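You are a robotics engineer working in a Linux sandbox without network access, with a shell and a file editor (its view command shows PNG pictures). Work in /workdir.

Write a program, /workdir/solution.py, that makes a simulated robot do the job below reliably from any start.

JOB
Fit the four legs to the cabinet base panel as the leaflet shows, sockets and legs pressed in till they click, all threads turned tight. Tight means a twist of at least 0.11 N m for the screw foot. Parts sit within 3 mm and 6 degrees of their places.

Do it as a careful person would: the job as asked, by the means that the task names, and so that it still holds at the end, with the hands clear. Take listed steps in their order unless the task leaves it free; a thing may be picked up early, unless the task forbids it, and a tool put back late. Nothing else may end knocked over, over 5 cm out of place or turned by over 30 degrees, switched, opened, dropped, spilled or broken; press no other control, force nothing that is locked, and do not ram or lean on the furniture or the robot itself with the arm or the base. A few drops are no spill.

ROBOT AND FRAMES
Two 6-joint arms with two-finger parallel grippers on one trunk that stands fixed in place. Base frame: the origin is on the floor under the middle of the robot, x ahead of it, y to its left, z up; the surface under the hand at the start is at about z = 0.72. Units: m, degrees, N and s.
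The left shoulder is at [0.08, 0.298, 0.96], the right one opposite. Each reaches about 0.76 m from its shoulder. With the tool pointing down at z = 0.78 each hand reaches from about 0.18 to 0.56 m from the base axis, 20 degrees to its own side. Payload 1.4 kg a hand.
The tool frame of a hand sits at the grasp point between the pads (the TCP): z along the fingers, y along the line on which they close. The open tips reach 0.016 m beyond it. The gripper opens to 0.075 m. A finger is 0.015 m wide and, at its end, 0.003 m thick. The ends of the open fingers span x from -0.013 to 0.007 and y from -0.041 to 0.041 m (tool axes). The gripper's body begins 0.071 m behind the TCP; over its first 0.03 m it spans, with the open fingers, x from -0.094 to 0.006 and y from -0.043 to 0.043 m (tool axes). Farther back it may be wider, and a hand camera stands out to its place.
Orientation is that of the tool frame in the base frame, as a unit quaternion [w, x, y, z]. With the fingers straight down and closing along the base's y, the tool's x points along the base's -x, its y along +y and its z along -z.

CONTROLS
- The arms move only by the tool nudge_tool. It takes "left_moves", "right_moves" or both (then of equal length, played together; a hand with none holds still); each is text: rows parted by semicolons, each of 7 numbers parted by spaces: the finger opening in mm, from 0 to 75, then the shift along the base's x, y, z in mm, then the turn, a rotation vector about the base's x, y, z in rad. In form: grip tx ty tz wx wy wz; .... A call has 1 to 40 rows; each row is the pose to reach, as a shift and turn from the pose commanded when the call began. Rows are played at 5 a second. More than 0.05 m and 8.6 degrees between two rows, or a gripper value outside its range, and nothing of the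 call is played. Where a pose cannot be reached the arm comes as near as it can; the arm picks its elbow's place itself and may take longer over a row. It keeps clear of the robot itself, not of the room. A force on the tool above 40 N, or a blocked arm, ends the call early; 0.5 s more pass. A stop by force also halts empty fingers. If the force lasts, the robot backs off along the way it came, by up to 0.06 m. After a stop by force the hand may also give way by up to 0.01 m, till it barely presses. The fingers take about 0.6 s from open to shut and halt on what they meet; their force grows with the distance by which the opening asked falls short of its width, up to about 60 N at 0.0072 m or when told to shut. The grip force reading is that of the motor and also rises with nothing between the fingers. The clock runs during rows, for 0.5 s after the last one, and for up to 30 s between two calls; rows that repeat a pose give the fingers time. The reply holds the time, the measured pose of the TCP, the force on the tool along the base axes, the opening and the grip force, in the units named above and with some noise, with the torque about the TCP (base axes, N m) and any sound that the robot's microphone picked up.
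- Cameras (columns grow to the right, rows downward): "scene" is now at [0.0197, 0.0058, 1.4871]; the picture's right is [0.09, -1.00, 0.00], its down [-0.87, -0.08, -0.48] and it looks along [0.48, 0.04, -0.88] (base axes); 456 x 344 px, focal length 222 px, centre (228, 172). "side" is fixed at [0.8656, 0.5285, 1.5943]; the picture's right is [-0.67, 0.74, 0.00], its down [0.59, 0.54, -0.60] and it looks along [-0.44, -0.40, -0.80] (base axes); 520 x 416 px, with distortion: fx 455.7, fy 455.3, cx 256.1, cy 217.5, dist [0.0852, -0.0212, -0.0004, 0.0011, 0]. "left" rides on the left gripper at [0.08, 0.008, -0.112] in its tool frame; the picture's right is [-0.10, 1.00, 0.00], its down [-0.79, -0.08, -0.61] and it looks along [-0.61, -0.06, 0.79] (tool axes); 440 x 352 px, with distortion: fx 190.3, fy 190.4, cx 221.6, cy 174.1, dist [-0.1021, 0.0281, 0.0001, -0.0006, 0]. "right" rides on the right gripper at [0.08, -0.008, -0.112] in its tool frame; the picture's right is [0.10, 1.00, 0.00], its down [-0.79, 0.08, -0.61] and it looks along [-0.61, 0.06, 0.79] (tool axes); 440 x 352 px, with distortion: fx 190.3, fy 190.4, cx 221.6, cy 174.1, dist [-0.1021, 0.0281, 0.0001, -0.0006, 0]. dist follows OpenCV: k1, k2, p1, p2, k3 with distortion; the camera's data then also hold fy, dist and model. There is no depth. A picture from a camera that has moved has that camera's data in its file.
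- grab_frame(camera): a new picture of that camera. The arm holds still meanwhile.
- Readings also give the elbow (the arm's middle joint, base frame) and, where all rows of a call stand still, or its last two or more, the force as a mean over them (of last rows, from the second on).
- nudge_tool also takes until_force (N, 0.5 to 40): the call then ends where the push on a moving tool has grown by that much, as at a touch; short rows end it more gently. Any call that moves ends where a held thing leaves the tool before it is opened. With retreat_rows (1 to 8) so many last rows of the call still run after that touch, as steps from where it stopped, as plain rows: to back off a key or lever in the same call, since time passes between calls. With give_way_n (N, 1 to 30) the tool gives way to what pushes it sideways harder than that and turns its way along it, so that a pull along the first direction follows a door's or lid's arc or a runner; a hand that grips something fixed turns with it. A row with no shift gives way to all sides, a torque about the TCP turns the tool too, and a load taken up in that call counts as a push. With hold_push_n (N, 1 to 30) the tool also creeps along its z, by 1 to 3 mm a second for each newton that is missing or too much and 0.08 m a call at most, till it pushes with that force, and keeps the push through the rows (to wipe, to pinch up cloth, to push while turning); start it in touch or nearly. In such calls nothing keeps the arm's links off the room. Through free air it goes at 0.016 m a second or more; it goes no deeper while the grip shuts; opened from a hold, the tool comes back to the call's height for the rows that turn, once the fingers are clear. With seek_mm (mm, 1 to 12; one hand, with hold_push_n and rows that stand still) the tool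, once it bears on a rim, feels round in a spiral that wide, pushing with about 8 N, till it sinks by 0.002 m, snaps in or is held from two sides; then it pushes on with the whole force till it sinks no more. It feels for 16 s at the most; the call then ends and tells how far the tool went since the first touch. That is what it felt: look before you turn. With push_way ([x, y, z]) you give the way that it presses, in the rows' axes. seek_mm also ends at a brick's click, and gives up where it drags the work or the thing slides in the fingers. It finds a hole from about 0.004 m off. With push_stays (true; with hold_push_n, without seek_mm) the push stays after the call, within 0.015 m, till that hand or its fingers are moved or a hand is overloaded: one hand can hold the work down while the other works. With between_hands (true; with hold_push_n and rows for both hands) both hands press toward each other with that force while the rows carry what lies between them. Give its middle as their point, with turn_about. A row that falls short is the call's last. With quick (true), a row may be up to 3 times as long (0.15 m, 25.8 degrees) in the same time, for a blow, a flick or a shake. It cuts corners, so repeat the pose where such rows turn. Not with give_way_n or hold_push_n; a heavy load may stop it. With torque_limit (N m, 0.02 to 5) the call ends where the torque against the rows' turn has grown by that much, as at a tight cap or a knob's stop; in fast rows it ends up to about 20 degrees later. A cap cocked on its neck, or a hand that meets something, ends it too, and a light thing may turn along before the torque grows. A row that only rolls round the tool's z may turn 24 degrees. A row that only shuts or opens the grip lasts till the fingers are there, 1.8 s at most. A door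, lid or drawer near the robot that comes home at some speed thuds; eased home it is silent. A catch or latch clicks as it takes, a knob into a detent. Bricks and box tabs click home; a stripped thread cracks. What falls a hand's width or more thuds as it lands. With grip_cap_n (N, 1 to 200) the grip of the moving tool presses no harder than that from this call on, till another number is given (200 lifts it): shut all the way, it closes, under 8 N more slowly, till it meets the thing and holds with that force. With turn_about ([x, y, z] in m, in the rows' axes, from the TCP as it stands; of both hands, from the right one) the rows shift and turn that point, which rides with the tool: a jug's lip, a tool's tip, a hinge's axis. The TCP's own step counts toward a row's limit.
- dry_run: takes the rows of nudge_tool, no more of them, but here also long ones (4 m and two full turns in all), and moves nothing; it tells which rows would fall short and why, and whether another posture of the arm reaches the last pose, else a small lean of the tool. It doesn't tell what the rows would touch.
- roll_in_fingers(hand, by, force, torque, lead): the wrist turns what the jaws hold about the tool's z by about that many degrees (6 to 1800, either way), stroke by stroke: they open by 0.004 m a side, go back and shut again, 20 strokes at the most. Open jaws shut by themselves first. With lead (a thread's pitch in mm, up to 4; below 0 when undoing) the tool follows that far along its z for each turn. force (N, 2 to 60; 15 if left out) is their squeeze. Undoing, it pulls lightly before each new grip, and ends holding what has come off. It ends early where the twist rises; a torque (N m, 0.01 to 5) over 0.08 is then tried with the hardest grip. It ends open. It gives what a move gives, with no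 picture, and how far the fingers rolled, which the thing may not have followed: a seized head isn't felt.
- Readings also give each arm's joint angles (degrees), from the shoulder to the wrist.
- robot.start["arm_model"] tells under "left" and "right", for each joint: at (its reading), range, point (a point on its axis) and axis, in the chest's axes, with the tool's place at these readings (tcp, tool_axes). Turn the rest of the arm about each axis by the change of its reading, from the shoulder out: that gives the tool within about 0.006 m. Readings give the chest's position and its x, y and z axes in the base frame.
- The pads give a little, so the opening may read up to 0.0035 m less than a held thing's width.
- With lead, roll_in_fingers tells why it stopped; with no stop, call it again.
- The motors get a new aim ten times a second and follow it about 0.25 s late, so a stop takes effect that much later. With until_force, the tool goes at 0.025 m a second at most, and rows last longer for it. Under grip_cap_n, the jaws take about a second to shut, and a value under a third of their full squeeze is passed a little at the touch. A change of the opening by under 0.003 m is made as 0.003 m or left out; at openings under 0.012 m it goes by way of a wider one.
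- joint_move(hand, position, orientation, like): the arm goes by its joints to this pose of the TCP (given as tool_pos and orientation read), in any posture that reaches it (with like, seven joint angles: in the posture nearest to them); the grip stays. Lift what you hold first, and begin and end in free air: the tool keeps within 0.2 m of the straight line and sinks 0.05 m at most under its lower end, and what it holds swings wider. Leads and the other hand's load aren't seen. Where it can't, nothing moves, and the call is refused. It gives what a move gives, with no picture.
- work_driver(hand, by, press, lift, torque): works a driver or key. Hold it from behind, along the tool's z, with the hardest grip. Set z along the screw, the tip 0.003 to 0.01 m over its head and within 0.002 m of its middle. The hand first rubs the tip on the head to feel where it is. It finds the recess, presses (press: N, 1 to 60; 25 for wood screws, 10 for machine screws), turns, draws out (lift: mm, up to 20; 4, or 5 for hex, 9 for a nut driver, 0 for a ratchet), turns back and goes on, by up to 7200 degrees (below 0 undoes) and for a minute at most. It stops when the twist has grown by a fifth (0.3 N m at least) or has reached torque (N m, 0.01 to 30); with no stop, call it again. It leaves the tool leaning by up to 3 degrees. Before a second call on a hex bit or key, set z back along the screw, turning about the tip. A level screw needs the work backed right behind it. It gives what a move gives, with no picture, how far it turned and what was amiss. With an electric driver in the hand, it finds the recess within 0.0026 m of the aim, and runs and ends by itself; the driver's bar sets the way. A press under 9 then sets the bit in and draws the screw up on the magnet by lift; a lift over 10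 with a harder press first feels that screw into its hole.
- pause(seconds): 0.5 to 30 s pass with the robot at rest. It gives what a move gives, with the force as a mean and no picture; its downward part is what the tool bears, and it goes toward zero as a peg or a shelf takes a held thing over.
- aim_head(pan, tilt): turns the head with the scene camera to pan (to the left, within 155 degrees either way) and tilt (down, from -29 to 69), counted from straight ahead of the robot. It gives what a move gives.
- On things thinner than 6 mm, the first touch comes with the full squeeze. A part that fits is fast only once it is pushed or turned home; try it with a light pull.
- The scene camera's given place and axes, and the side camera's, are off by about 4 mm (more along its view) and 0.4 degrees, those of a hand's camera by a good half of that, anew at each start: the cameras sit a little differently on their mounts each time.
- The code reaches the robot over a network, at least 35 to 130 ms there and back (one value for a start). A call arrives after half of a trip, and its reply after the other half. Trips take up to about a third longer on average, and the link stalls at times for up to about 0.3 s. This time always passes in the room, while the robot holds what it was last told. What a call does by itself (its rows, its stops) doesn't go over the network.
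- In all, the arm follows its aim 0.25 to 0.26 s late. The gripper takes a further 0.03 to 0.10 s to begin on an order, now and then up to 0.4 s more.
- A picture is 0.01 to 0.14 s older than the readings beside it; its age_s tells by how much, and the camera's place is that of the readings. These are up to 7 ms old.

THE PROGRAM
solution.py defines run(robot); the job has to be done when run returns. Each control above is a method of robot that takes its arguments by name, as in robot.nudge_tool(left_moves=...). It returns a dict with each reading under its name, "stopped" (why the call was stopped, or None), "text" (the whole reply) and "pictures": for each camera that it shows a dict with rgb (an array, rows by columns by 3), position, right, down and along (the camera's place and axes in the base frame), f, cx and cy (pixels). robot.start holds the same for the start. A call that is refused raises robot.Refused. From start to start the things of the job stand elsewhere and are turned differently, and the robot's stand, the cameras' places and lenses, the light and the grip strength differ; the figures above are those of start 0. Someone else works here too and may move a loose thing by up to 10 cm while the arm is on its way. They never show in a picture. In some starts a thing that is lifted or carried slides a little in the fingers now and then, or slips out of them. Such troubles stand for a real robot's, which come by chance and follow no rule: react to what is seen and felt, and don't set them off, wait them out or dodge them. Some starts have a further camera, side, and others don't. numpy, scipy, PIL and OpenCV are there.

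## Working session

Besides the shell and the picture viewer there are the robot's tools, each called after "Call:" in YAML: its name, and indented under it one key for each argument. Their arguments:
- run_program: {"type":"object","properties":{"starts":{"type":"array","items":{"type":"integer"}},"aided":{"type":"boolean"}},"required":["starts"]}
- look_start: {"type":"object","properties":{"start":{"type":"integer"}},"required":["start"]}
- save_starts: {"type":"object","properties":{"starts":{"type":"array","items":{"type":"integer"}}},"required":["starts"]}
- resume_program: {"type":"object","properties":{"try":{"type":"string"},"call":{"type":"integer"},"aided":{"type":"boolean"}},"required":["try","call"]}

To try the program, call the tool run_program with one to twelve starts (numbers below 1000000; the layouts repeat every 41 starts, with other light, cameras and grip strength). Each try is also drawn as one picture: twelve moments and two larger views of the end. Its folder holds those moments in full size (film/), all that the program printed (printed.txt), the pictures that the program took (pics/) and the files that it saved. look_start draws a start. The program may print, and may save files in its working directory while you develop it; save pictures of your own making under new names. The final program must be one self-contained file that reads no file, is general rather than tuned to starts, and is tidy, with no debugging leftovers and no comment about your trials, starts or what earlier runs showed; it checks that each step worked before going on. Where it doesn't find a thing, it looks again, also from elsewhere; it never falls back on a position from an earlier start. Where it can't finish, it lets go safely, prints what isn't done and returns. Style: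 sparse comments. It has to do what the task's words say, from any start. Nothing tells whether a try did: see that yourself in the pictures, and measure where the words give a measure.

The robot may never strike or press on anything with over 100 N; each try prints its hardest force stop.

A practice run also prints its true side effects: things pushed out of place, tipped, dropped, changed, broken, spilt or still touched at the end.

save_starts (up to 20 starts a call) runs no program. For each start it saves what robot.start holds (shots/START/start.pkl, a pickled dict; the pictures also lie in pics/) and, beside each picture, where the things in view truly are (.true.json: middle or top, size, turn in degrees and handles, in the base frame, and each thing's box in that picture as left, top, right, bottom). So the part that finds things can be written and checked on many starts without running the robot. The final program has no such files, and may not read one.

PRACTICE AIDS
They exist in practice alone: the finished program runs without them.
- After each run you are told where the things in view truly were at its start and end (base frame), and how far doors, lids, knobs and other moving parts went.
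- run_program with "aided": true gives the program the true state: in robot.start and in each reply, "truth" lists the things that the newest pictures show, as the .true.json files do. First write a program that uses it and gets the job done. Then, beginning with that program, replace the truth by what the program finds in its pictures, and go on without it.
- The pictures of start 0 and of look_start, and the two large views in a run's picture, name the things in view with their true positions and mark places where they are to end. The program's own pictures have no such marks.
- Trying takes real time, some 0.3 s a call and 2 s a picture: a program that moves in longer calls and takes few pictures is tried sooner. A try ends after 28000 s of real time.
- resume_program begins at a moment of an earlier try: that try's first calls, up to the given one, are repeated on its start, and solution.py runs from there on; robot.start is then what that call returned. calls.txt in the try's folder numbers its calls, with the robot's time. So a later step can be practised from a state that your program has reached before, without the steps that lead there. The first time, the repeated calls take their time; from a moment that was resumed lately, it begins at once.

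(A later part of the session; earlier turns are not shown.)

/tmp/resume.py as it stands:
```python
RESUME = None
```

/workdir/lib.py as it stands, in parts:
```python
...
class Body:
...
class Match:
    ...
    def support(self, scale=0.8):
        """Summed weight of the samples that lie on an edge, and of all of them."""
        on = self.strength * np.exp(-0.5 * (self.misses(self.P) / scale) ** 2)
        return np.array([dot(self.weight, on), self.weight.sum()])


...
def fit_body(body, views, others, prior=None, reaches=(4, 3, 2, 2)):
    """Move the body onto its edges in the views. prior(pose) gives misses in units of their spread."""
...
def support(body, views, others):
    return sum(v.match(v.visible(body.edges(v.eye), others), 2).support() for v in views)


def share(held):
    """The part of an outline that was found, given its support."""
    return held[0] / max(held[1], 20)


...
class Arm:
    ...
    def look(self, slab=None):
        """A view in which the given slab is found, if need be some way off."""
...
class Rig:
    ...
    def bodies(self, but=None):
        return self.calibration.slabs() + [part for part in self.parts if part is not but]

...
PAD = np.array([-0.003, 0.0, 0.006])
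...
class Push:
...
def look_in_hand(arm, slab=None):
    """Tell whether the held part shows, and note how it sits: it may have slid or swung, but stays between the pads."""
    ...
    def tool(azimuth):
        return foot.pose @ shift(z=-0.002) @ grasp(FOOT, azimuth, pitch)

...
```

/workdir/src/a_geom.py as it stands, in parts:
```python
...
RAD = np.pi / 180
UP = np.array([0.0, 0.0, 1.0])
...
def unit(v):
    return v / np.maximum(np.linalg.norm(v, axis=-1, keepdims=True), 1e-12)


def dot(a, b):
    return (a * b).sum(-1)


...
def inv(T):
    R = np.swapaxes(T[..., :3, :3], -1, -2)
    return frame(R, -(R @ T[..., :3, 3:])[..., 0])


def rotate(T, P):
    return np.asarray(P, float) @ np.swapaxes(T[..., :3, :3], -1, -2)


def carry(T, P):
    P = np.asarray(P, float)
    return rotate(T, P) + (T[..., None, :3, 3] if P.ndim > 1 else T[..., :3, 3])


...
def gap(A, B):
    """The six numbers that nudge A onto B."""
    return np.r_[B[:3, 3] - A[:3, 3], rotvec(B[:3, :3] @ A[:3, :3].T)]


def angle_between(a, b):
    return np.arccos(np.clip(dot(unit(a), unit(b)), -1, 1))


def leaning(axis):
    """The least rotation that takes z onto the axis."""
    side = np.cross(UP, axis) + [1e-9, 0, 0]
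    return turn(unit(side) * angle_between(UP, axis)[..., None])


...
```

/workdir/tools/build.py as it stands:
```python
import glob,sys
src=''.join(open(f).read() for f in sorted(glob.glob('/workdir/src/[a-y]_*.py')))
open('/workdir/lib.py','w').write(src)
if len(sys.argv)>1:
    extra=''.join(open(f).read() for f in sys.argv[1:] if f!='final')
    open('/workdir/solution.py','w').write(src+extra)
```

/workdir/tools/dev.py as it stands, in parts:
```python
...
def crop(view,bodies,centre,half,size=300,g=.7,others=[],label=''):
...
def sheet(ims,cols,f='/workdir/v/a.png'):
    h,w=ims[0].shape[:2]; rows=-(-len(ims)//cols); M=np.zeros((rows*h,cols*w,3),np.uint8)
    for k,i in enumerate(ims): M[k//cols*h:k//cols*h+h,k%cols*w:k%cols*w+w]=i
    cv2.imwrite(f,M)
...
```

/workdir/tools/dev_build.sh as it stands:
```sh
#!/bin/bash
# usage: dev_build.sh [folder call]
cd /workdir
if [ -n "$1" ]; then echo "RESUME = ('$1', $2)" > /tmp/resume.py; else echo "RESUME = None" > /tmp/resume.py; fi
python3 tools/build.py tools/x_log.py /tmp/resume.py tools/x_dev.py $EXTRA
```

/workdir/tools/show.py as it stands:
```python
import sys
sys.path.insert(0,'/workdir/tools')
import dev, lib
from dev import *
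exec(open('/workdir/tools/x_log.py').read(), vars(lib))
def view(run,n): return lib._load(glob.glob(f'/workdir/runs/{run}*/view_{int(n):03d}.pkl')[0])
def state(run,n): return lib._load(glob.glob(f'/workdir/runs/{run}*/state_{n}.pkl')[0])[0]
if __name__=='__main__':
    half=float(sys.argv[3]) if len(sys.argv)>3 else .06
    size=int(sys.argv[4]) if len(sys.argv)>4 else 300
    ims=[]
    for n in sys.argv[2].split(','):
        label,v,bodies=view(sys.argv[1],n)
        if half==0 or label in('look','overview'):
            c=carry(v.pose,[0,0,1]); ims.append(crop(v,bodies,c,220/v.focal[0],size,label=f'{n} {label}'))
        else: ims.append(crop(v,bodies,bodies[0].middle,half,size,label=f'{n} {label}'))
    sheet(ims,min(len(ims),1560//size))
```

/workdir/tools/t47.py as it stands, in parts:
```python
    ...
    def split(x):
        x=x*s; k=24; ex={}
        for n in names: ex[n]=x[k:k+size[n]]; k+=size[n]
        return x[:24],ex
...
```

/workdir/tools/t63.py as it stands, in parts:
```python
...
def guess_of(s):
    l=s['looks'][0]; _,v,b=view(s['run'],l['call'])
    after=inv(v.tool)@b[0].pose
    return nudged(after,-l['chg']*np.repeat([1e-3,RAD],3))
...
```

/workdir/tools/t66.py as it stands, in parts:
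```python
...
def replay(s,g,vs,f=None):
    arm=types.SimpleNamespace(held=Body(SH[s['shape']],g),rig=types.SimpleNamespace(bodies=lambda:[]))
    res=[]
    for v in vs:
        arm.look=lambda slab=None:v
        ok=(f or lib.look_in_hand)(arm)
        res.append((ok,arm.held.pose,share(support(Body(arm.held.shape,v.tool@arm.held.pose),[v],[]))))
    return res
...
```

```bash
cd /workdir && tools/dev_build.sh && cp -r src bak/src_1430 && df -h /workdir | tail -1 && du -sh runs
```

```text
/dev/vda        252G   11G   71G  13% /
8.4G	runs
```

Call:
run_program:
  starts: [228,229,231,232,238,239,240,241,251,259]
  aided: true

```text
start 228: the program ran to its end; ended at 1907 s after 1230 calls; force stops 0; side effects: none; picture: runs/030_start228/film.png
truly, at the start (base frame, m): cabinet base panel middle [0.491, -0.093, 0.729], turned -87.0 degrees; leg socket middle [0.327, 0.197, 0.739], turned 11.0 degrees; leg socket middle [0.505, 0.157, 0.756], turned 0.0 degrees; leg socket middle [0.505, -0.357, 0.756], turned 180.0 degrees; leg socket middle [0.385, -0.261, 0.747], turned -128.0 degrees; cabinet leg middle [0.425, 0.333, 0.767], turned 0.0 degrees; cabinet leg middle [0.505, 0.333, 0.767], turned 0.0 degrees; cabinet leg middle [0.451, -0.636, 0.736], turned 6.0 degrees; cabinet leg middle [0.425, -0.533, 0.767], turned 180.0 degrees; screw foot middle [0.425, 0.245, 0.744], turned 0.0 degrees; screw foot middle [0.568, 0.233, 0.737], turned 150.0 degrees; screw foot middle [0.572, -0.472, 0.737], turned -124.0 degrees; screw foot middle [0.425, -0.445, 0.744], turned 180.0 degrees; brown parts board middle [0.465, -0.445, 0.733], turned 180.0 degrees; blue plug middle [0.33, 0.688, 0.738], turned 180.0 degrees; pine parts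 board middle [0.465, 0.245, 0.733], turned 0.0 degrees
truly, at the end (base frame, m): cabinet base panel middle [0.493, -0.095, 0.729], turned -88.0 degrees; leg socket middle [0.425, 0.032, 0.747], turned 93.0 degrees; leg socket middle [0.549, 0.037, 0.747], turned -88.0 degrees; leg socket middle [0.56, -0.222, 0.747], turned -87.0 degrees; leg socket middle [0.436, -0.228, 0.747], turned -87.0 degrees; cabinet leg middle [0.425, 0.032, 0.786], turned 93.0 degrees; cabinet leg middle [0.549, 0.037, 0.786], turned -7.0 degrees; cabinet leg middle [0.56, -0.222, 0.786], turned -129.0 degrees; cabinet leg middle [0.436, -0.228, 0.786], turned 92.0 degrees; screw foot middle [0.425, 0.032, 0.825], turned 143.0 degrees; screw foot middle [0.549, 0.037, 0.825], turned 93.0 degrees; screw foot middle [0.56, -0.222, 0.825], turned -148.0 degrees; screw foot middle [0.436, -0.228, 0.825], turned -137.0 degrees; blue plug middle [0.33, 0.688, 0.738], turned 180.0 degrees; blue lead middle [0.255, 0.793, 0.735]; brown parts board middle [0.465, -0.445, 0.733], turned 180.0 degrees
All sockets and legs have clicked and all feet are tight.

start 229: the program ran to its end; ended at 1881 s after 1166 calls; force stops 0; side effects: none; picture: runs/030_start229/film.png
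truly, at the start (base frame, m): cabinet base panel middle [0.54, -0.1, 0.729], turned -90.0 degrees; leg socket middle [0.41, 0.106, 0.743], turned 160.0 degrees; leg socket middle [0.588, 0.118, 0.756], turned 29.0 degrees; leg socket middle [0.575, -0.355, 0.756], turned -179.0 degrees; leg socket middle [0.446, -0.269, 0.757], turned -171.0 degrees; cabinet leg middle [0.475, 0.333, 0.767], turned 0.0 degrees; cabinet leg middle [0.555, 0.333, 0.767], turned 0.0 degrees; cabinet leg middle [0.578, -0.531, 0.767], turned -179.0 degrees; cabinet leg middle [0.498, -0.533, 0.767], turned -179.0 degrees; screw foot middle [0.475, 0.245, 0.744], turned 0.0 degrees; screw foot middle [0.555, 0.245, 0.744], turned 0.0 degrees; screw foot middle [0.584, -0.607, 0.737], turned -174.0 degrees; screw foot middle [0.497, -0.445, 0.744], turned -179.0 degrees; brown parts board middle [0.537, -0.444, 0.733], turned -179.0 degrees; pine parts board middle [0.515, 0.245, 0.733], turned 0.0 degrees
truly, at the end (base frame, m): cabinet base panel middle [0.542, -0.101, 0.729], turned -90.0 degrees; leg socket middle [0.48, 0.03, 0.747], turned -90.0 degrees; leg socket middle [0.604, 0.029, 0.747], turned 90.0 degrees; leg socket middle [0.603, -0.231, 0.747], turned -90.0 degrees; leg socket middle [0.479, -0.23, 0.747], turned -90.0 degrees; cabinet leg middle [0.48, 0.03, 0.786], turned 130.0 degrees; cabinet leg middle [0.604, 0.029, 0.786], turned -50.0 degrees; cabinet leg middle [0.603, -0.231, 0.786], turned -170.0 degrees; cabinet leg middle [0.479, -0.23, 0.786], turned -150.0 degrees; screw foot middle [0.48, 0.03, 0.825], turned 53.0 degrees; screw foot middle [0.604, 0.029, 0.825], turned 31.0 degrees; screw foot middle [0.603, -0.231, 0.825], turned -161.0 degrees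; screw foot middle [0.479, -0.23, 0.825], turned -130.0 degrees; blue plug middle [0.23, 0.688, 0.738], turned -180.0 degrees; blue plug middle [0.38, 0.688, 0.738], turned 180.0 degrees; blue lead middle [0.305, 0.793, 0.735]
Setback: the foot is not where it was seen
All sockets and legs have clicked and all feet are tight.

start 231: the program ran to its end; ended at 1789 s after 1132 calls; force stops 0; side effects: none; picture: runs/030_start231/film.png
truly, at the start (base frame, m): cabinet base panel middle [0.49, -0.1, 0.729], turned -90.0 degrees; leg socket middle [0.34, 0.097, 0.739], turned 76.0 degrees; leg socket middle [0.574, 0.126, 0.738], turned 82.0 degrees; leg socket middle [0.543, -0.307, 0.754], turned 131.0 degrees; leg socket middle [0.348, -0.256, 0.739], turned 80.0 degrees; cabinet leg middle [0.425, 0.333, 0.767], turned 0.0 degrees; cabinet leg middle [0.505, 0.333, 0.767], turned 0.0 degrees; cabinet leg middle [0.505, -0.533, 0.767], turned 180.0 degrees; cabinet leg middle [0.312, -0.574, 0.736], turned -73.0 degrees; screw foot middle [0.425, 0.245, 0.744], turned 0.0 degrees; screw foot middle [0.505, 0.245, 0.744], turned 0.0 degrees; screw foot middle [0.505, -0.445, 0.744], turned 180.0 degrees; screw foot middle [0.425, -0.445, 0.744], turned 180.0 degrees; green plug middle [0.37, 0.688, 0.738], turned -180.0 degrees; blue plug middle [0.33, 0.688, 0.738], turned 180.0 degrees; lighting board middle [0.485, 0.715, 0.767], turned 180.0 degrees
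truly, at the end (base frame, m): cabinet base panel middle [0.494, -0.1, 0.729], turned -90.0 degrees; leg socket middle [0.432, 0.03, 0.747], turned 91.0 degrees; leg socket middle [0.556, 0.03, 0.747], turned 90.0 degrees; leg socket middle [0.556, -0.23, 0.747], turned 90.0 degrees; leg socket middle [0.432, -0.23, 0.747], turned 90.0 degrees; cabinet leg middle [0.432, 0.03, 0.786], turned 130.0 degrees; cabinet leg middle [0.556, 0.03, 0.786], turned -10.0 degrees; cabinet leg middle [0.556, -0.23, 0.786], turned 170.0 degrees; cabinet leg middle [0.432, -0.23, 0.786], turned -119.0 degrees; screw foot middle [0.432, 0.03, 0.825], turned 140.0 degrees; screw foot middle [0.556, 0.03, 0.825], turned 41.0 degrees; screw foot middle [0.556, -0.23, 0.825], turned -140.0 degrees; screw foot middle [0.432, -0.23, 0.825], turned -20.0 degrees; brown parts board middle [0.466, -0.445, 0.733], turned -180.0 degrees
All sockets and legs have clicked and all feet are tight.

start 232: the program ran to its end; ended at 1591 s after 1022 calls; force stops 0; side effects: none; picture: runs/030_start232/film.png
truly, at the start (base frame, m): cabinet base panel middle [0.49, -0.05, 0.729], turned -90.0 degrees; leg socket middle [0.338, 0.182, 0.739], turned 42.0 degrees; leg socket middle [0.505, 0.207, 0.756], turned 0.0 degrees; leg socket middle [0.49, -0.295, 0.756], turned -175.0 degrees; leg socket middle [0.344, -0.283, 0.739], turned -81.0 degrees; cabinet leg middle [0.483, 0.478, 0.736], turned 172.0 degrees; cabinet leg middle [0.505, 0.383, 0.767], turned 0.0 degrees; cabinet leg middle [0.505, -0.47, 0.767], turned -175.0 degrees; cabinet leg middle [0.425, -0.477, 0.767], turned -175.0 degrees; screw foot middle [0.425, 0.295, 0.744], turned 0.0 degrees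; screw foot middle [0.573, 0.319, 0.737], turned 117.0 degrees; screw foot middle [0.498, -0.382, 0.744], turned -175.0 degrees; screw foot middle [0.418, -0.389, 0.744], turned -175.0 degrees; pine parts board middle [0.465, 0.295, 0.733], turned 0.0 degrees; brown parts board middle [0.458, -0.386, 0.733], turned -175.0 degrees; cabinet leaflet middle [0.728, 0.003, 0.853], turned -86.0 degrees
truly, at the end (base frame, m): cabinet base panel middle [0.488, -0.05, 0.729], turned -89.0 degrees; leg socket middle [0.425, 0.08, 0.747], turned 91.0 degrees; leg socket middle [0.549, 0.081, 0.747], turned -89.0 degrees; leg socket middle [0.551, -0.179, 0.747], turned 90.0 degrees; leg socket middle [0.427, -0.18, 0.747], turned -90.0 degrees; cabinet leg middle [0.549, 0.081, 0.786], turned 94.0 degrees; cabinet leg middle [0.425, 0.08, 0.786], turned 121.0 degrees; cabinet leg middle [0.551, -0.179, 0.786], turned -150.0 degrees; cabinet leg middle [0.427, -0.18, 0.786], turned 90.0 degrees; screw foot middle [0.425, 0.08, 0.825], turned -140.0 degrees; screw foot middle [0.549, 0.081, 0.825], turned 81.0 degrees; screw foot middle [0.551, -0.179, 0.825], turned -138.0 degrees; screw foot middle [0.427, -0.18, 0.825], turned 140.0 degrees; blue plug middle [0.33, 0.738, 0.738], turned 180.0 degrees
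All sockets and legs have clicked and all feet are tight.

start 238: the program ran to its end; ended at 1795 s after 1176 calls; force stops 0; side effects: none; picture: runs/030_start238/film.png
truly, at the start (base frame, m): cabinet base panel middle [0.54, 0.0, 0.729], turned -90.0 degrees; leg socket middle [0.389, 0.307, 0.739], turned 23.0 degrees; leg socket middle [0.616, 0.214, 0.742], turned -107.0 degrees; leg socket middle [0.582, -0.261, 0.756], turned 178.0 degrees; leg socket middle [0.418, -0.14, 0.746], turned -1.0 degrees; cabinet leg middle [0.291, 0.365, 0.736], turned 116.0 degrees; cabinet leg middle [0.555, 0.433, 0.767], turned 0.0 degrees; cabinet leg middle [0.577, -0.437, 0.767], turned 178.0 degrees; cabinet leg middle [0.497, -0.434, 0.767], turned 178.0 degrees; screw foot middle [0.475, 0.345, 0.744], turned 0.0 degrees; screw foot middle [0.555, 0.345, 0.744], turned 0.0 degrees; screw foot middle [0.579, -0.349, 0.744], turned 178.0 degrees; screw foot middle [0.499, -0.346, 0.744], turned 178.0 degrees; brown parts board middle [0.539, -0.348, 0.733], turned 178.0 degrees; pine parts board middle [0.515, 0.345, 0.733], turned 0.0 degrees
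truly, at the end (base frame, m): cabinet base panel middle [0.55, -0.002, 0.729], turned -91.0 degrees; leg socket middle [0.614, 0.127, 0.747], turned 89.0 degrees; leg socket middle [0.49, 0.129, 0.747], turned -91.0 degrees; leg socket middle [0.609, -0.133, 0.747], turned -91.0 degrees; leg socket middle [0.485, -0.131, 0.747], turned -91.0 degrees; cabinet leg middle [0.614, 0.127, 0.786], turned 157.0 degrees; cabinet leg middle [0.49, 0.129, 0.786], turned -81.0 degrees; cabinet leg middle [0.609, -0.133, 0.786], turned -171.0 degrees; cabinet leg middle [0.485, -0.131, 0.786], turned 50.0 degrees; screw foot middle [0.49, 0.129, 0.825], turned 29.0 degrees; screw foot middle [0.614, 0.127, 0.825], turned -21.0 degrees; screw foot middle [0.609, -0.133, 0.825], turned 150.0 degrees; screw foot middle [0.485, -0.131, 0.825], turned 59.0 degrees
All sockets and legs have clicked and all feet are tight.

start 239: the program ran to its end; ended at 2054 s after 1167 calls; force stops 0; side effects: none; picture: runs/030_start239/film.png
truly, at the start (base frame, m): cabinet base panel middle [0.482, -0.165, 0.729], turned -89.0 degrees; leg socket middle [0.354, 0.083, 0.742], turned 125.0 degrees; leg socket middle [0.505, 0.107, 0.756], turned 0.0 degrees; leg socket middle [0.475, -0.641, 0.743], turned 180.0 degrees; leg socket middle [0.419, -0.29, 0.757], turned 50.0 degrees; cabinet leg middle [0.425, 0.283, 0.767], turned 0.0 degrees; cabinet leg middle [0.505, 0.283, 0.767], turned 0.0 degrees; cabinet leg middle [0.505, -0.583, 0.767], turned 180.0 degrees; cabinet leg middle [0.549, -0.65, 0.736], turned 110.0 degrees; screw foot middle [0.425, 0.195, 0.744], turned 0.0 degrees; screw foot middle [0.505, 0.195, 0.744], turned 0.0 degrees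; screw foot middle [0.505, -0.495, 0.744], turned -180.0 degrees; screw foot middle [0.425, -0.495, 0.744], turned -180.0 degrees; lighting board middle [0.485, 0.665, 0.767], turned 180.0 degrees; green plug middle [0.37, 0.638, 0.738], turned -180.0 degrees; blue plug middle [0.33, 0.638, 0.738], turned 180.0 degrees
truly, at the end (base frame, m): cabinet base panel middle [0.483, -0.165, 0.729], turned -89.0 degrees; leg socket middle [0.542, -0.033, 0.747], turned -89.0 degrees; leg socket middle [0.505, 0.107, 0.756], turned 0.0 degrees; leg socket middle [0.266, 0.033, 0.745], turned -74.0 degrees; leg socket middle [0.419, -0.29, 0.757], turned 50.0 degrees; cabinet leg middle [0.425, 0.283, 0.767], turned 0.0 degrees; cabinet leg middle [0.505, 0.283, 0.767], turned 0.0 degrees; cabinet leg middle [0.505, -0.583, 0.767], turned -180.0 degrees; cabinet leg middle [0.549, -0.65, 0.736], turned 110.0 degrees; screw foot middle [0.425, 0.195, 0.744], turned 0.0 degrees; screw foot middle [0.505, 0.195, 0.744], turned 0.0 degrees; screw foot middle [0.505, -0.495, 0.744], turned -180.0 degrees; screw foot middle [0.425, -0.495, 0.744], turned -180.0 degrees; blue plug middle [0.18, 0.638, 0.738], turned -180.0 degrees; blue plug middle [0.33, 0.638, 0.738], turned 180.0 degrees; blue lead middle [0.255, 0.743, 0.735]
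Setback: the fingers did not close on the socket as they should
Setback: the fingers did not close on the socket as they should
Setback: the fingers did not close on the socket as they should
Setback: the fingers did not close on the socket as they should
Setback: the fingers did not close on the socket as they should
Setback: the fingers did not close on the socket as they should
Setback: the fingers did not close on the socket as they should
Setback: the fingers did not close on the socket as they should
Not fitted: 3 socket(s), 4 leg(s), 4 foot(s).

start 240: the program ran to its end; ended at 1712 s after 1101 calls; force stops 0; side effects: none; picture: runs/030_start240/film.png
truly, at the start (base frame, m): cabinet base panel middle [0.49, -0.05, 0.729], turned -90.0 degrees; leg socket middle [0.325, 0.168, 0.739], turned 11.0 degrees; leg socket middle [0.505, 0.207, 0.756], turned 0.0 degrees; leg socket middle [0.506, -0.296, 0.756], turned -172.0 degrees; leg socket middle [0.347, -0.147, 0.738], turned 61.0 degrees; cabinet leg middle [0.425, 0.383, 0.767], turned 0.0 degrees; cabinet leg middle [0.655, 0.402, 0.736], turned -9.0 degrees; cabinet leg middle [0.53, -0.471, 0.767], turned -172.0 degrees; cabinet leg middle [0.45, -0.481, 0.767], turned -172.0 degrees; screw foot middle [0.425, 0.295, 0.744], turned 0.0 degrees; screw foot middle [0.505, 0.295, 0.744], turned 0.0 degrees; screw foot middle [0.518, -0.383, 0.744], turned -172.0 degrees; screw foot middle [0.439, -0.394, 0.744], turned -172.0 degrees; blue plug middle [0.33, 0.738, 0.738], turned 180.0 degrees; green plug middle [0.37, 0.738, 0.738], turned -180.0 degrees; lighting board middle [0.485, 0.765, 0.767], turned -180.0 degrees
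truly, at the end (base frame, m): cabinet base panel middle [0.491, -0.049, 0.729], turned -90.0 degrees; leg socket middle [0.43, 0.081, 0.747], turned 90.0 degrees; leg socket middle [0.554, 0.08, 0.747], turned -90.0 degrees; leg socket middle [0.552, -0.18, 0.747], turned 90.0 degrees; leg socket middle [0.428, -0.179, 0.747], turned 88.0 degrees; cabinet leg middle [0.43, 0.081, 0.786], turned 124.0 degrees; cabinet leg middle [0.554, 0.08, 0.786], turned 178.0 degrees; cabinet leg middle [0.552, -0.18, 0.786], turned 170.0 degrees; cabinet leg middle [0.428, -0.179, 0.786], turned -160.0 degrees; screw foot middle [0.43, 0.081, 0.825], turned 130.0 degrees; screw foot middle [0.554, 0.08, 0.825], turned -30.0 degrees; screw foot middle [0.552, -0.18, 0.825], turned 0.0 degrees; screw foot middle [0.428, -0.179, 0.825], turned 39.0 degrees; blue plug middle [0.33, 0.738, 0.738], turned 180.0 degrees
All sockets and legs have clicked and all feet are tight.

start 241: the program ran to its end; ended at 1825 s after 1137 calls; force stops 0; side effects: none; picture: runs/030_start241/film.png
truly, at the start (base frame, m): cabinet base panel middle [0.479, -0.048, 0.729], turned -90.0 degrees; leg socket middle [0.366, 0.21, 0.743], turned 77.0 degrees; leg socket middle [0.511, 0.217, 0.756], turned 4.0 degrees; leg socket middle [0.505, -0.307, 0.756], turned -180.0 degrees; leg socket middle [0.379, -0.234, 0.746], turned -71.0 degrees; cabinet leg middle [0.419, 0.387, 0.767], turned 4.0 degrees; cabinet leg middle [0.498, 0.392, 0.767], turned 4.0 degrees; cabinet leg middle [0.63, -0.488, 0.736], turned 124.0 degrees; cabinet leg middle [0.425, -0.483, 0.767], turned 180.0 degrees; screw foot middle [0.425, 0.299, 0.744], turned 4.0 degrees; screw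 foot middle [0.505, 0.304, 0.744], turned 4.0 degrees; screw foot middle [0.505, -0.395, 0.744], turned 180.0 degrees; screw foot middle [0.425, -0.395, 0.744], turned 180.0 degrees; pine parts board middle [0.465, 0.302, 0.733], turned 4.0 degrees; blue plug middle [0.33, 0.738, 0.738], turned 180.0 degrees; blue plug middle [0.18, 0.738, 0.738], turned -180.0 degrees
truly, at the end (base frame, m): cabinet base panel middle [0.48, -0.048, 0.729], turned -90.0 degrees; leg socket middle [0.418, 0.083, 0.747], turned 90.0 degrees; leg socket middle [0.542, 0.082, 0.747], turned 90.0 degrees; leg socket middle [0.541, -0.178, 0.747], turned -90.0 degrees; leg socket middle [0.417, -0.177, 0.747], turned -90.0 degrees; cabinet leg middle [0.418, 0.083, 0.786], turned 90.0 degrees; cabinet leg middle [0.542, 0.082, 0.786], turned -20.0 degrees; cabinet leg middle [0.541, -0.178, 0.786], turned -93.0 degrees; cabinet leg middle [0.417, -0.177, 0.786], turned 89.0 degrees; screw foot middle [0.542, 0.082, 0.825], turned 170.0 degrees; screw foot middle [0.418, 0.083, 0.825], turned 72.0 degrees; screw foot middle [0.541, -0.178, 0.825], turned 22.0 degrees; screw foot middle [0.417, -0.177, 0.825], turned -40.0 degrees; blue plug middle [0.33, 0.738, 0.738], turned 180.0 degrees
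Setback: the foot is not in its leg
All sockets and legs have clicked and all feet are tight.

start 251: the program ran to its end; ended at 1552 s after 968 calls; force stops 0; side effects: none; picture: runs/030_start251/film.png
truly, at the start (base frame, m): cabinet base panel middle [0.49, -0.05, 0.729], turned -90.0 degrees; leg socket middle [0.329, 0.221, 0.739], turned -134.0 degrees; leg socket middle [0.505, 0.207, 0.756], turned 0.0 degrees; leg socket middle [0.534, -0.253, 0.753], turned -15.0 degrees; leg socket middle [0.438, -0.178, 0.757], turned -100.0 degrees; cabinet leg middle [0.337, 0.376, 0.736], turned 91.0 degrees; cabinet leg middle [0.505, 0.383, 0.767], turned 0.0 degrees; cabinet leg middle [0.505, -0.483, 0.767], turned 180.0 degrees; cabinet leg middle [0.425, -0.483, 0.767], turned 180.0 degrees; screw foot middle [0.425, 0.295, 0.744], turned 0.0 degrees; screw foot middle [0.505, 0.295, 0.744], turned 0.0 degrees; screw foot middle [0.566, -0.381, 0.737], turned 16.0 degrees; screw foot middle [0.425, -0.395, 0.744], turned 180.0 degrees; pine parts board middle [0.465, 0.295, 0.733], turned 0.0 degrees; brown parts board middle [0.465, -0.395, 0.733], turned 180.0 degrees; cabinet leaflet middle [0.743, 0.042, 0.853], turned -96.0 degrees
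truly, at the end (base frame, m): cabinet base panel middle [0.491, -0.051, 0.729], turned -91.0 degrees; leg socket middle [0.555, 0.078, 0.747], turned -91.0 degrees; leg socket middle [0.431, 0.08, 0.747], turned 89.0 degrees; leg socket middle [0.551, -0.182, 0.747], turned -91.0 degrees; leg socket middle [0.427, -0.18, 0.747], turned -91.0 degrees; cabinet leg middle [0.555, 0.078, 0.786], turned 129.0 degrees; cabinet leg middle [0.431, 0.08, 0.786], turned -37.0 degrees; cabinet leg middle [0.551, -0.182, 0.786], turned -131.0 degrees; cabinet leg middle [0.427, -0.18, 0.786], turned 91.0 degrees; screw foot middle [0.431, 0.08, 0.825], turned 129.0 degrees; screw foot middle [0.555, 0.078, 0.825], turned -61.0 degrees; screw foot middle [0.551, -0.182, 0.825], turned -32.0 degrees; screw foot middle [0.427, -0.18, 0.825], turned -71.0 degrees; blue plug middle [0.18, 0.738, 0.738], turned -180.0 degrees; blue plug middle [0.33, 0.738, 0.738], turned 180.0 degrees
Setback: the socket is not where it was seen
All sockets and legs have clicked and all feet are tight.

start 259: the program ran to its end; ended at 1761 s after 1106 calls; force stops 0; side effects: none; picture: runs/030_start259/film.png
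truly, at the start (base frame, m): cabinet base panel middle [0.49, 0.0, 0.729], turned -90.0 degrees; leg socket middle [0.329, 0.213, 0.739], turned 160.0 degrees; leg socket middle [0.505, 0.257, 0.756], turned 0.0 degrees; leg socket middle [0.505, -0.257, 0.756], turned -180.0 degrees; leg socket middle [0.391, -0.194, 0.752], turned -10.0 degrees; cabinet leg middle [0.425, 0.433, 0.767], turned 0.0 degrees; cabinet leg middle [0.505, 0.433, 0.767], turned 0.0 degrees; cabinet leg middle [0.505, -0.433, 0.767], turned -180.0 degrees; cabinet leg middle [0.425, -0.433, 0.767], turned -180.0 degrees; screw foot middle [0.425, 0.345, 0.744], turned 0.0 degrees; screw foot middle [0.505, 0.345, 0.744], turned 0.0 degrees; screw foot middle [0.505, -0.345, 0.744], turned -180.0 degrees; screw foot middle [0.425, -0.345, 0.744], turned -180.0 degrees; brown parts board middle [0.465, -0.345, 0.733], turned -180.0 degrees; pine parts board middle [0.465, 0.345, 0.733], turned 0.0 degrees; blue plug middle [0.18, 0.788, 0.738], turned -180.0 degrees
truly, at the end (base frame, m): cabinet base panel middle [0.491, 0.0, 0.729], turned -90.0 degrees; leg socket middle [0.429, 0.13, 0.747], turned 90.0 degrees; leg socket middle [0.553, 0.131, 0.747], turned -90.0 degrees; leg socket middle [0.554, -0.129, 0.747], turned -90.0 degrees; leg socket middle [0.43, -0.13, 0.747], turned -90.0 degrees; cabinet leg middle [0.429, 0.13, 0.786], turned 90.0 degrees; cabinet leg middle [0.553, 0.131, 0.786], turned 171.0 degrees; cabinet leg middle [0.554, -0.129, 0.786], turned -161.0 degrees; cabinet leg middle [0.43, -0.13, 0.786], turned 90.0 degrees; screw foot middle [0.429, 0.13, 0.825], turned -60.0 degrees; screw foot middle [0.553, 0.131, 0.825], turned 130.0 degrees; screw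 foot middle [0.554, -0.129, 0.825], turned 141.0 degrees; screw foot middle [0.43, -0.13, 0.825], turned -109.0 degrees
All sockets and legs have clicked and all feet are tight.
```

```bash
cd /workdir && ls runs | tail -3 && grep -E "inspect|PLAN|SETBACK|confirm|in hand|push|thud" runs/030_start239/dev.txt | cut -c1-175 | head -48
```

```text
030_start241
030_start251
030_start259
31 56s inspect [0.349, 0.085, 0.742] socket[0.35, 0.082, 0.742]/27 0.88 TRUE[-1.7 -0.4 -0.4] tilt 28 est 27.4
39 80s inspect [0.412, -0.289, 0.756] socket[0.416, -0.289, 0.757]/0 0.90 TRUE[ 1.8 -1.   0.2] tilt 0 est 0.0
50 119s inspect [0.469, -0.647, 0.742] leg[0.548, -0.649, 0.736]/90 0.76 TRUE[3.8 0.6 0.5] tilt 90 est 90.0
58 136s inspect [0.307, 0.075, 0.742] None None
82 183s inspect [0.466, -0.647, 0.742] socket[0.473, -0.64, 0.744]/48 0.85 TRUE[ 4.1 -0.8 -0.3] tilt 48 est 47.8
82 183s PLAN right socket[0.35, 0.082, 0.743]/27 -> 2 socket[0.538, -0.033, 0.747]/0 cost 0.83 pitch -15 tool tilts [13, 15] cpu 6.4
86 203s   confirm True 0.90/150 [-0.2  0.5  0.4 -0.1  0.1 -0. ] TRUE[-1.1 -0.3 -0.7] tilt 28 est 27.2
93 210s   confirm True 0.91/122 [-0.9 -0.   0.3 -0.2 -0.4 -0. ] TRUE[-0.4 -0.3 -1. ] tilt 28 est 27.5
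103 220s   in hand True 0.94/99 [-0.4 -0.2 -0.3 -0.1  0.   0.3] w 40.5 0:0.98/80 1:0.96/63 TRUE[-1.1 -1.  -0.5] tilt 27 est 27.7
106 227s   in hand True 0.83/100 [-0. -0.  0.  0. -0.  0.] w 40.5 0:1.00/74 1:0.99/45 TRUE[ 1.1  0.1 -1.2] tilt 0 est 0.7
109 230s   in hand True 0.83/99 [-0.  0.  0.  0. -0.  0.] w 40.5 0:1.00/63 1:0.99/39 TRUE[ 1.4  0.2 -1.2] tilt 0 est 0.2
117 242s   push 4  [-0.3 -0.5 11.8] -> [ 0.4 -1.8 10.1 -1.  -0.7 -0. ] F [3.3 4.5 7. ]
119 245s   push 9  [ 0.4 -1.8 10.1] -> [ 0.2 -2.   8.8 -1.2 -0.8 -0.1] F [-3.2  1.   9.6]
125 252s   in hand True 0.85/98 [-0.3  0.1  1.   0.  -1.4  0.1] w 40.5 0:1.00/63 1:0.99/39 TRUE[ 1.1 -0.  -0.4] tilt 2 est 1.9
133 264s   push 4  [-1.4  1.1 12.9] -> [ 0.9  0.2  8.4 -0.7 -1.3 -0. ] F [2.4 3.8 6.4]
135 267s   push 9  [0.9 0.2 8.4] -> [ 1.  -0.2  6.9 -0.9 -1.4 -0.3] F [-6.5 -2.8  9.6]
140 272s   in hand True 0.84/97 [-0.1 -0.  -0.1 -0.1 -0.1  0.4] w 40.5 0:1.00/64 1:0.99/37 TRUE[-0.2  0.   0.4] tilt 1 est 0.2
146 282s   push 4  [ 1.5 -0.6 13.5] -> [ 3.3 -1.3  7.6 -0.4 -1.   0.2] F [2.9 3.7 6.9]
148 285s   push 9  [ 3.3 -1.3  7.6] -> [ 3.5 -1.6  6.4 -0.7 -0.9  0.2] F [-6.1 -2.4 10.2]
153 290s   in hand True 0.82/97 [ 0.  -0.  -0.  -0.  -0.1  0.1] w 40.5 0:1.00/64 1:0.99/36 TRUE[0.9 0.7 0.4] tilt 1 est 0.1
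162 304s   push 4  [-1.4 -1.7 13.1] -> [-1.1 -2.2 -1.  -0.4 -0.3 -0.1] F [-3.9 -3.2  5.9]
168 313s   push 1  [-1.1 -2.1 -2.3] -> [-1.1 -2.  -2.3 -0.7 -0.5  0.2] F [-5.9 -1.4  4.4]
172 319s PLAN right socket[0.473, -0.64, 0.744]/48 -> None socket[0.26, -0.005, 0.754]/88 cost 4.44 pitch 65 tool tilts [24, 53] cpu 9.4
178 339s   confirm True 0.74/73 [ 1.   0.2 -0.1 -0.6 -0.1 -1. ] TRUE[3.1 0.1 0.1] tilt 48 est 47.2
185 347s   confirm True 0.86/52 [ 0.3 -0.3  0.1  0.6  0.   0.4] TRUE[ 2.8  0.3 -0.2] tilt 48 est 47.8
193 355s   in hand True 0.83/59 [-0.9 -0.2 -0.6 -0.1  0.  -0.1] w 40.5 2:0.92/38 TRUE[ 3.6  2.1 -0.4] tilt 48 est 48.3
196 361s   in hand True 0.71/59 [ 0.  -0.1  0.   0.  -0.  -0. ] w 40.5 0:0.75/15 TRUE[ 0.3 -0.9 -1.1] tilt 88 est 88.1
200 368s   push 2  [0.5 0.1 5.1] -> [-0.4  0.4 -0.9  0.3  1.  -0.3] F [-1.7 -0.2  3.8]
211 383s inspect [0.26, -0.005, 0.742] socket[0.278, -0.01, 0.746]/109 0.86 TRUE[-1.9 -0.6 -1. ] tilt 109 est 108.5
211 383s PLAN left socket[0.278, -0.01, 0.746]/109 -> None socket[0.26, 0.04, 0.754]/88 cost 2.43 pitch 95 tool tilts [14, 7] cpu 9.8
217 412s   confirm True 0.86/95 [ 0.4  0.3 -0.4  0.4  0.1  0.2] TRUE[-1.9 -1.  -0.7] tilt 109 est 108.9
225 420s   confirm True 0.82/76 [-0.2 -0.  -0.2  0.3  0.   0.1] TRUE[-1.7 -0.9 -0.6] tilt 109 est 109.2
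232 428s   in hand True 0.76/69 [-0.4  0.3 -0.2  0.6 -0.1 -0. ] w 39.8 0:0.98/79 1:0.86/21 TRUE[-2.3  0.6  0.7] tilt 107 est 108.9
235 431s   in hand True 0.75/69 [-0.1  0.  -0.1  0.3 -0.1  0. ] w 39.8 0:0.94/116 1:0.84/33 TRUE[-3.1  1.3  0.3] tilt 87 est 88.6
241 439s   push 2  [ 0.  -0.8  3.9] -> [-0.2 -0.3  0.1 -0.2  0.1 -0.2] F [-0.6 -0.2  0.7]
251 452s inspect [0.26, 0.04, 0.743] socket[0.261, 0.035, 0.747]/109 0.86 TRUE[-2.4 -2.  -1.1] tilt 109 est 108.9
251 452s PLAN left socket[0.261, 0.035, 0.747]/109 -> None socket[0.26, 0.04, 0.754]/88 cost 2.38 pitch 95 tool tilts [14, 7] cpu 9.5
254 471s   confirm True 0.83/95 [-0.4 -0.2 -0.4  0.  -0.   0.2] TRUE[-2.  -1.7 -0.8] tilt 109 est 108.9
259 477s   confirm True 0.80/76 [ 0.2 -0.1 -0.1  0.2  0.3 -0.2] TRUE[-2.2 -1.7 -0.7] tilt 109 est 109.2
261 480s SETBACK Setback('the fingers did not close on the socket as they should')
261 480s   push (empty) 2
276 508s inspect [0.254, 0.034, 0.743] socket[0.261, 0.034, 0.747]/109 0.86 TRUE[-2.9 -1.6 -1.1] tilt 109 est 109.0
276 508s PLAN left socket[0.261, 0.034, 0.747]/109 -> None socket[0.26, 0.04, 0.754]/88 cost 2.38 pitch 95 tool tilts [14, 7] cpu 9.7
279 528s   confirm True 0.84/95 [-0.3 -0.  -0.4 -0.  -0.4  0.1] TRUE[-2.5 -1.5 -0.6] tilt 109 est 108.8
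284 533s   confirm True 0.81/77 [ 0.2 -0.2 -0.1  0.5  0.1 -0.1] TRUE[-2.7 -1.2 -0.6] tilt 109 est 109.3
291 540s   in hand True 0.81/68 [-0.9  0.3 -0.6 -0.2  0.   0. ] w 39.5 0:0.90/90 1:0.85/52 TRUE[-3.1 -0.   0.1] tilt 109 est 109.1
294 544s   in hand True 0.77/69 [-0.   0.1  0.   0.4 -0.  -0. ] w 39.5 0:0.95/111 1:0.83/31 TRUE[-3.4 -0.3  0. ] tilt 89 est 88.9
302 554s   push 2  [ 0.  -0.5  4.5] -> [-0.2 -0.1  0.8  0.1 -0.1  0.1] F [-0.6  0.2  1.6]
```

```bash
cd /workdir && for x in "241 not.in.its.leg 16" "229 not.where.it.was 4" "251 not.where.it.was 4"; do set -- $x; echo == $1; n=$(grep -n "$2" runs/030_start$1/dev.txt | head -1 | cut -d: -f1); sed -n "$((n-$3)),$((n+4))p" runs/030_start$1/dev.txt | cut -c1-190; done
```

```text
== 241
409 641s   push 4  [ 1.  -0.1 25.4] -> [ 1.  -0.4 -0.5 -0.1  0.  -0.2] F [0.  0.2 0.6]
411 644s   lean 12 [-0.6  0.  -3.1 -0.   0.3 -0.2] F [ 1.9 -1.7 15.4] M [-0.21  0.08  0.05]
412 645s   ! {} None snap [0.9, -0.9, 21.6]
413 646s   lean 18 [-0.9 -1.2 -5.1  0.3  0.5 -0.2] F [ 0.  -0.2 20.9] M [-0.34 -0.04  0.02]
415 650s   lean 0 [ 1.3 -0.7 -2.2  0.3 -0.1  0. ] F [2.2 0.7 0.2] M [-0.04  0.05  0.  ]
417 652s   push 1  [ 1.3 -0.7 -2.2] -> [ 1.1 -0.4 -2.5  0.3 -0.1  0. ] F [-1.4 -1.2  3.6]
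421 657s -- state 421 real 801
421 657s PLAN left foot[0.506, 0.308, 0.745]/0 -> 2 foot[0.543, 0.087, 0.835]/0 cost 1.05 pitch -15 tool tilts [15, 15] cpu 5.7
426 673s   confirm True 0.86/61 [-0.3 -0.3 -0.2  0.  -0.  -0.1] TRUE[-0.5  1.1  0.4] tilt 0 est 0.0
431 679s   confirm True 0.81/62 [-0.3  1.1  0.2  0.  -0.  -0.4] TRUE[-0.3  0.   0.2] tilt 0 est 0.0
440 688s   in hand True 0.89/43 [-0.4  0.1  1.4  0.3 -8.5 -0.7] w 45.8 1:0.86/106 TRUE[-0.9 -1.6  0.7] tilt 0 est 8.4
443 692s   in hand True 0.69/43 [-0.   0.  -0.   0.2 -0.  -0.5] w 45.8 0:0.89/182 1:0.97/28 TRUE[-0.1 -2.1  0.7] tilt 8 est 0.7
446 695s   in hand True 0.71/43 [-0.1  0.  -0.  -0.  -0.   0. ] w 45.8 0:0.89/169 1:0.96/20 TRUE[ 0.1 -1.2  0.7] tilt 9 est 0.4
448 700s   push 4  [-0.   0.1 14.3] -> [-0.1  1.2  1.7  0.1  0.7 -0. ] F [3.6 1.4 4.5]
452 705s -- state 452 real 851
452 705s STROKE left [ 30. 395. 140.]
455 710s SETBACK Setback('the foot is not in its leg')
458 716s -- state 458 real 858
461 722s overview 0:0.82/499 1:0.98/166 2:0.95/166 missing ['foot']
467 733s inspect [0.326, 0.08, 0.743] None None
475 750s inspect [0.497, -0.187, 0.757] foot[0.508, -0.183, 0.756]/56 0.78 TRUE[-0.9  0.   0. ] tilt 55 est 55.6
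== 229
641 976s   thread left -15 0.81
643 979s -- state 643 real 1112
643 979s PLAN right foot[0.565, -0.609, 0.749]/95 -> None foot[0.35, -0.455, 0.744]/90 cost 3.78 pitch 130 tool tilts [35, 40] cpu 12.0
648 1002s   confirm False 0.38/85 [0. 0. 0. 0. 0. 0.] TRUE[ 11.3   3.  -11.2] tilt 55 est 94.9
648 1002s SETBACK Setback('the foot is not where it was seen')
650 1006s -- state 650 real 1140
654 1011s overview 0:0.85/502 1:0.99/166 2:0.91/166 missing ['foot']
660 1022s inspect [0.57, -0.601, 0.743] foot[0.578, -0.622, 0.749]/124 0.63 TRUE[ -0.2  16.5 -11.7] tilt 55 est 124.1
660 1022s -- state 660 real 1159
== 251
62 150s inspect [0.314, 0.375, 0.742] leg[0.337, 0.378, 0.736]/90 0.67 TRUE[-1.2  0.8 -0.1] tilt 90 est 90.0
62 150s -- state 62 real 249
62 150s PLAN left socket[0.329, 0.224, 0.739]/0 -> 2 socket[0.551, 0.083, 0.747]/0 cost 0.54 pitch -10 tool tilts [10, 10] cpu 6.1
65 164s   confirm False 0.02/139 [0.  0.  0.1 0.  0.  0. ] TRUE[-54.5  52.2  -0.4] tilt 26 est 0.0
65 164s SETBACK Setback('the socket is not where it was seen')
67 168s -- state 67 real 265
70 172s overview 0:0.99/233 1:0.97/141 2:0.93/143 missing ['socket']
76 181s inspect [0.264, 0.272, 0.742] socket[0.276, 0.275, 0.739]/26 0.80 TRUE[-1.5  0.4 -0.3] tilt 26 est 26.0
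76 181s -- state 76 real 285
```

```bash
cd /workdir/tools; python3 t62.py | sed 's/np.float64//g' | head -3 | cut -c1-260; cat > t73.py <<'E'
from t66 import *
SEEN=[]
def probe(arm,slab=None):
    view, guess, others = arm.look(slab), arm.held.pose, []
    point = carry(inv(guess), PAD) * UP
    view.held = []
    def fit(start, axes, spread, swung):
        def prior(pose):
            P = inv(view.tool) @ pose
            slide = rotate(view.tool, carry(P, point) - carry(guess, point)) @ axes / spread
            spun = dot(gap(guess, P)[3:], guess[:3, 2]) / (2.5 * RAD)
            return np.r_[slide, (P - guess)[:3, 2] / swung, spun, carry(P, point)[1] / 0.0005, P[1, 2] / (0.7 * RAD)]
        body = Body(arm.held.shape, start)
        return fit_body(body, [view], others, prior, (5, 3, 2, 2)), inv(view.tool) @ body.pose
    sight = leaning(unit(carry(view.tool, PAD) - view.eye))
    held, pose = fit(view.tool @ guess, sight, [0.001, 0.001, 0.0002], 0.2 * RAD)
    mv=np.linalg.norm(carry(pose, point) - carry(guess, point))
    ok=lib.look_in_hand(arm); P=arm.held.pose
    d=gap(pose,P)
    if np.linalg.norm(d[:3])>.002 or abs(d[4])>2.5*RAD:
        h=support(Body(arm.held.shape,view.tool@P),[view],[])
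        SEEN.append('held %.2f/%.0f mv %.1f -> %.2f/%.0f'%(share(held),held[1],mv*1000,share(h),h[1])+' slide %s swing %.1f'%((rotate(view.tool,carry(P,point)-carry(guess,point))*1000).round(1),d[4]/RAD)+' axis-sight %.0f'%(angle_between(rotate(view.tool,guess[:3,2]),-sight[:,2])/RAD))
    return ok
for s in seqs:
    if s['shape'] not in sys.argv[1].split(','): continue
    vs=[view(s['run'],l['call'])[1] for l in s['looks'] if l['npush']==0]; SEEN.clear()
    replay(s,guess_of(s),vs,probe)
    for x in SEEN: print(s['run'][-3:],s['looks'][0]['call'],s['shape'],s['pitch'],x,flush=True)
E
(python3 t73.py foot,socket > /tmp/o1.txt & python3 t73.py leg > /tmp/o2.txt; wait); cat /tmp/o1.txt /tmp/o2.txt
```

```text
570
foot 165 h pct [-3.3  -2.4  -0.7   0.4   1.6   5.42  5.9 ] lat [1.   1.93 2.38 3.72 5.02]
  high [((5.9), (2.9), 9, '210', 717), ((5.8), (2.2), 9, '218', 614), ((5.2), (1.7), 4, '212', 705), ((4.8), (1.4), 4, '189', 852), ((3.9), (1.5), 4, '164', 618), ((3.2), (1.2), 4, '212', 544), ((2.2), (5.0), 4, '217', 650), ((2.1), (1.7), 9, '170', 442)]
139 489 foot 40 held 0.79/59 mv 0.4 -> 0.91/58 slide [ 0.   0.  -2.2] swing -1.5 axis-sight 75
152 223 socket 15 held 0.48/90 mv 2.8 -> 0.62/92 slide [ 0.   0.3 -5. ] swing -0.6 axis-sight 49
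152 223 socket 15 held 0.58/92 mv 0.2 -> 0.75/94 slide [-0.   0.7 -1.6] swing -3.4 axis-sight 49
162 219 socket 0 held 0.63/97 mv 2.8 -> 0.66/100 slide [-0.   0.2 -5.9] swing 4.3 axis-sight 36
162 219 socket 0 held 0.69/99 mv 0.2 -> 0.79/101 slide [-0.1  0.  -0.9] swing -2.7 axis-sight 40
170 442 foot 60 held 0.40/55 mv 0.4 -> 0.79/55 slide [ 0.1  0.1 -0. ] swing 11.9 axis-sight 95
179 240 socket -5 held 0.61/95 mv 0.3 -> 0.70/96 slide [ 1.2 -0.  -2. ] swing -0.3 axis-sight 30
189 86 socket 40 held 0.37/89 mv 1.1 -> 0.84/94 slide [ 0.3 -0.9 -5.9] swing -1.4 axis-sight 76
196 84 socket 30 held 0.42/95 mv 2.0 -> 0.48/94 slide [ 0.8  0.  -1.2] swing 5.9 axis-sight 64
196 84 socket 30 held 0.44/95 mv 0.1 -> 0.63/103 slide [-0.4 -0.8 -5. ] swing -16.1 axis-sight 70
212 544 foot 60 held 0.66/53 mv 0.4 -> 0.75/52 slide [-0.1 -0.1  0.7] swing -3.2 axis-sight 94
215 1088 foot 50 held 0.83/48 mv 0.4 -> 0.94/64 slide [-0.2 -0.2 -2.1] swing -0.4 axis-sight 85
225 516 foot 75 held 0.72/62 mv 0.0 -> 0.80/64 slide [ 0.1 -0.2 -0.8] swing 2.5 axis-sight 110
227 840 foot 30 held 0.76/53 mv 0.3 -> 0.93/54 slide [ 0.6  0.2 -2.3] swing 1.1 axis-sight 66
238 216 socket -20 held 0.54/100 mv 0.4 -> 0.68/94 slide [-0.7 -0.1 -0.2] swing 5.4 axis-sight 14
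238 216 socket -20 held 0.57/92 mv 2.1 -> 0.87/101 slide [-0.1 -0.4 -0.7] swing -6.2 axis-sight 19
240 104 socket 0 held 0.58/90 mv 2.8 -> 0.74/91 slide [-0.1  0.  -5.1] swing 5.1 axis-sight 36
240 104 socket 0 held 0.71/91 mv 0.1 -> 0.81/92 slide [-0.1  0.6 -0.7] swing -4.8 axis-sight 41
241 440 foot -15 held 0.75/44 mv 1.0 -> 0.89/43 slide [-0.1  0.2 -1.3] swing -8.6 axis-sight 21
125 418 leg -45 held 0.77/57 mv 0.1 -> 0.86/59 slide [-0.4 -0.6 -2.1] swing -0.5 axis-sight 12
131 280 leg 20 held 0.57/79 mv 0.2 -> 0.95/84 slide [ 0.1 -0.1 -9.4] swing -0.8 axis-sight 55
140 428 leg -5 held 0.73/67 mv 0.8 -> 0.81/68 slide [-0.   0.3 -2.1] swing 0.4 axis-sight 29
152 440 leg 90 held 0.65/24 mv 0.8 -> 0.78/23 slide [ 0.3 -0.2  0.2] swing -2.5 axis-sight 124
152 505 leg 60 held 0.91/70 mv 2.6 -> 0.94/70 slide [-1.1 -2.1  2.2] swing -1.3 axis-sight 94
179 373 leg 0 held 0.83/69 mv 1.8 -> 0.83/71 slide [ 0.2 -0.3 -2.7] swing -0.0 axis-sight 36
185 339 leg 15 held 0.77/74 mv 2.3 -> 0.78/74 slide [-0.2  0.1  1.8] swing -2.6 axis-sight 50
189 342 leg 15 held 0.57/75 mv 0.0 -> 0.67/85 slide [ -0.   -0.  -12.9] swing -0.4 axis-sight 50
194 366 leg 90 held 0.57/27 mv 1.0 -> 0.65/32 slide [0.1 0.  0.3] swing 8.6 axis-sight 125
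194 366 leg 90 held 0.56/30 mv 1.8 -> 0.84/25 slide [ 0.1 -0.4  3.2] swing -3.3 axis-sight 133
194 460 leg -5 held 0.60/67 mv 0.1 -> 0.72/67 slide [ 0.2  0.9 -2. ] swing -0.7 axis-sight 30
194 510 leg -50 held 0.71/56 mv 0.5 -> 0.89/57 slide [ 0.   0.8 -3.5] swing -0.9 axis-sight 16
208 622 leg 55 held 0.91/64 mv 1.8 -> 0.95/63 slide [ 0.1 -1.5  2.3] swing -2.1 axis-sight 89
212 373 leg -45 held 0.73/49 mv 0.1 -> 0.83/52 slide [ 0.2 -0.6 -2.7] swing -0.7 axis-sight 10
227 361 leg -50 held 0.79/58 mv 0.1 -> 0.87/60 slide [ 0.5 -0.5 -2.2] swing -0.5 axis-sight 15
240 289 leg 55 held 0.89/67 mv 2.5 -> 0.92/66 slide [-0.7  2.2  2.5] swing -1.1 axis-sight 90
241 303 leg -55 held 0.76/59 mv 0.1 -> 0.89/60 slide [-0.   0.9 -2.5] swing -0.5 axis-sight 20
251 342 leg 0 held 0.64/67 mv 0.6 -> 0.78/68 slide [ 0.3  0.9 -1.2] swing 1.6 axis-sight 33
251 383 leg 0 held 0.54/69 mv 0.6 -> 0.63/78 slide [ -0.2  -0.4 -13.7] swing 0.1 axis-sight 35
251 383 leg 0 held 0.60/78 mv 0.7 -> 0.88/81 slide [ 0.3 -0.6 -7.9] swing -0.7 axis-sight 35
```

```bash
cd /workdir/tools; cat > t61.py <<'E'
from show import *
ims=[]
for run,ns in (('030_start241',(431,440,446,455)),('030_start229',(648,660)),('030_start239',(251,259))):
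    for n in ns:
        try: label,v,bodies=view(run,n)
        except Exception as e:
            print(run,n,e); continue
        if label=='look':
            ims.append(crop(v,bodies,carry(v.tool,PAD),.08,380,label=f'{run[-3:]} {n} {label}'))
        else: ims.append(crop(v,bodies,bodies[0].middle,.055,380,label=f'{run[-3:]} {n} {label}'))
sheet(ims,4)
E
python3 t61.py
```

```text
(no output)
```

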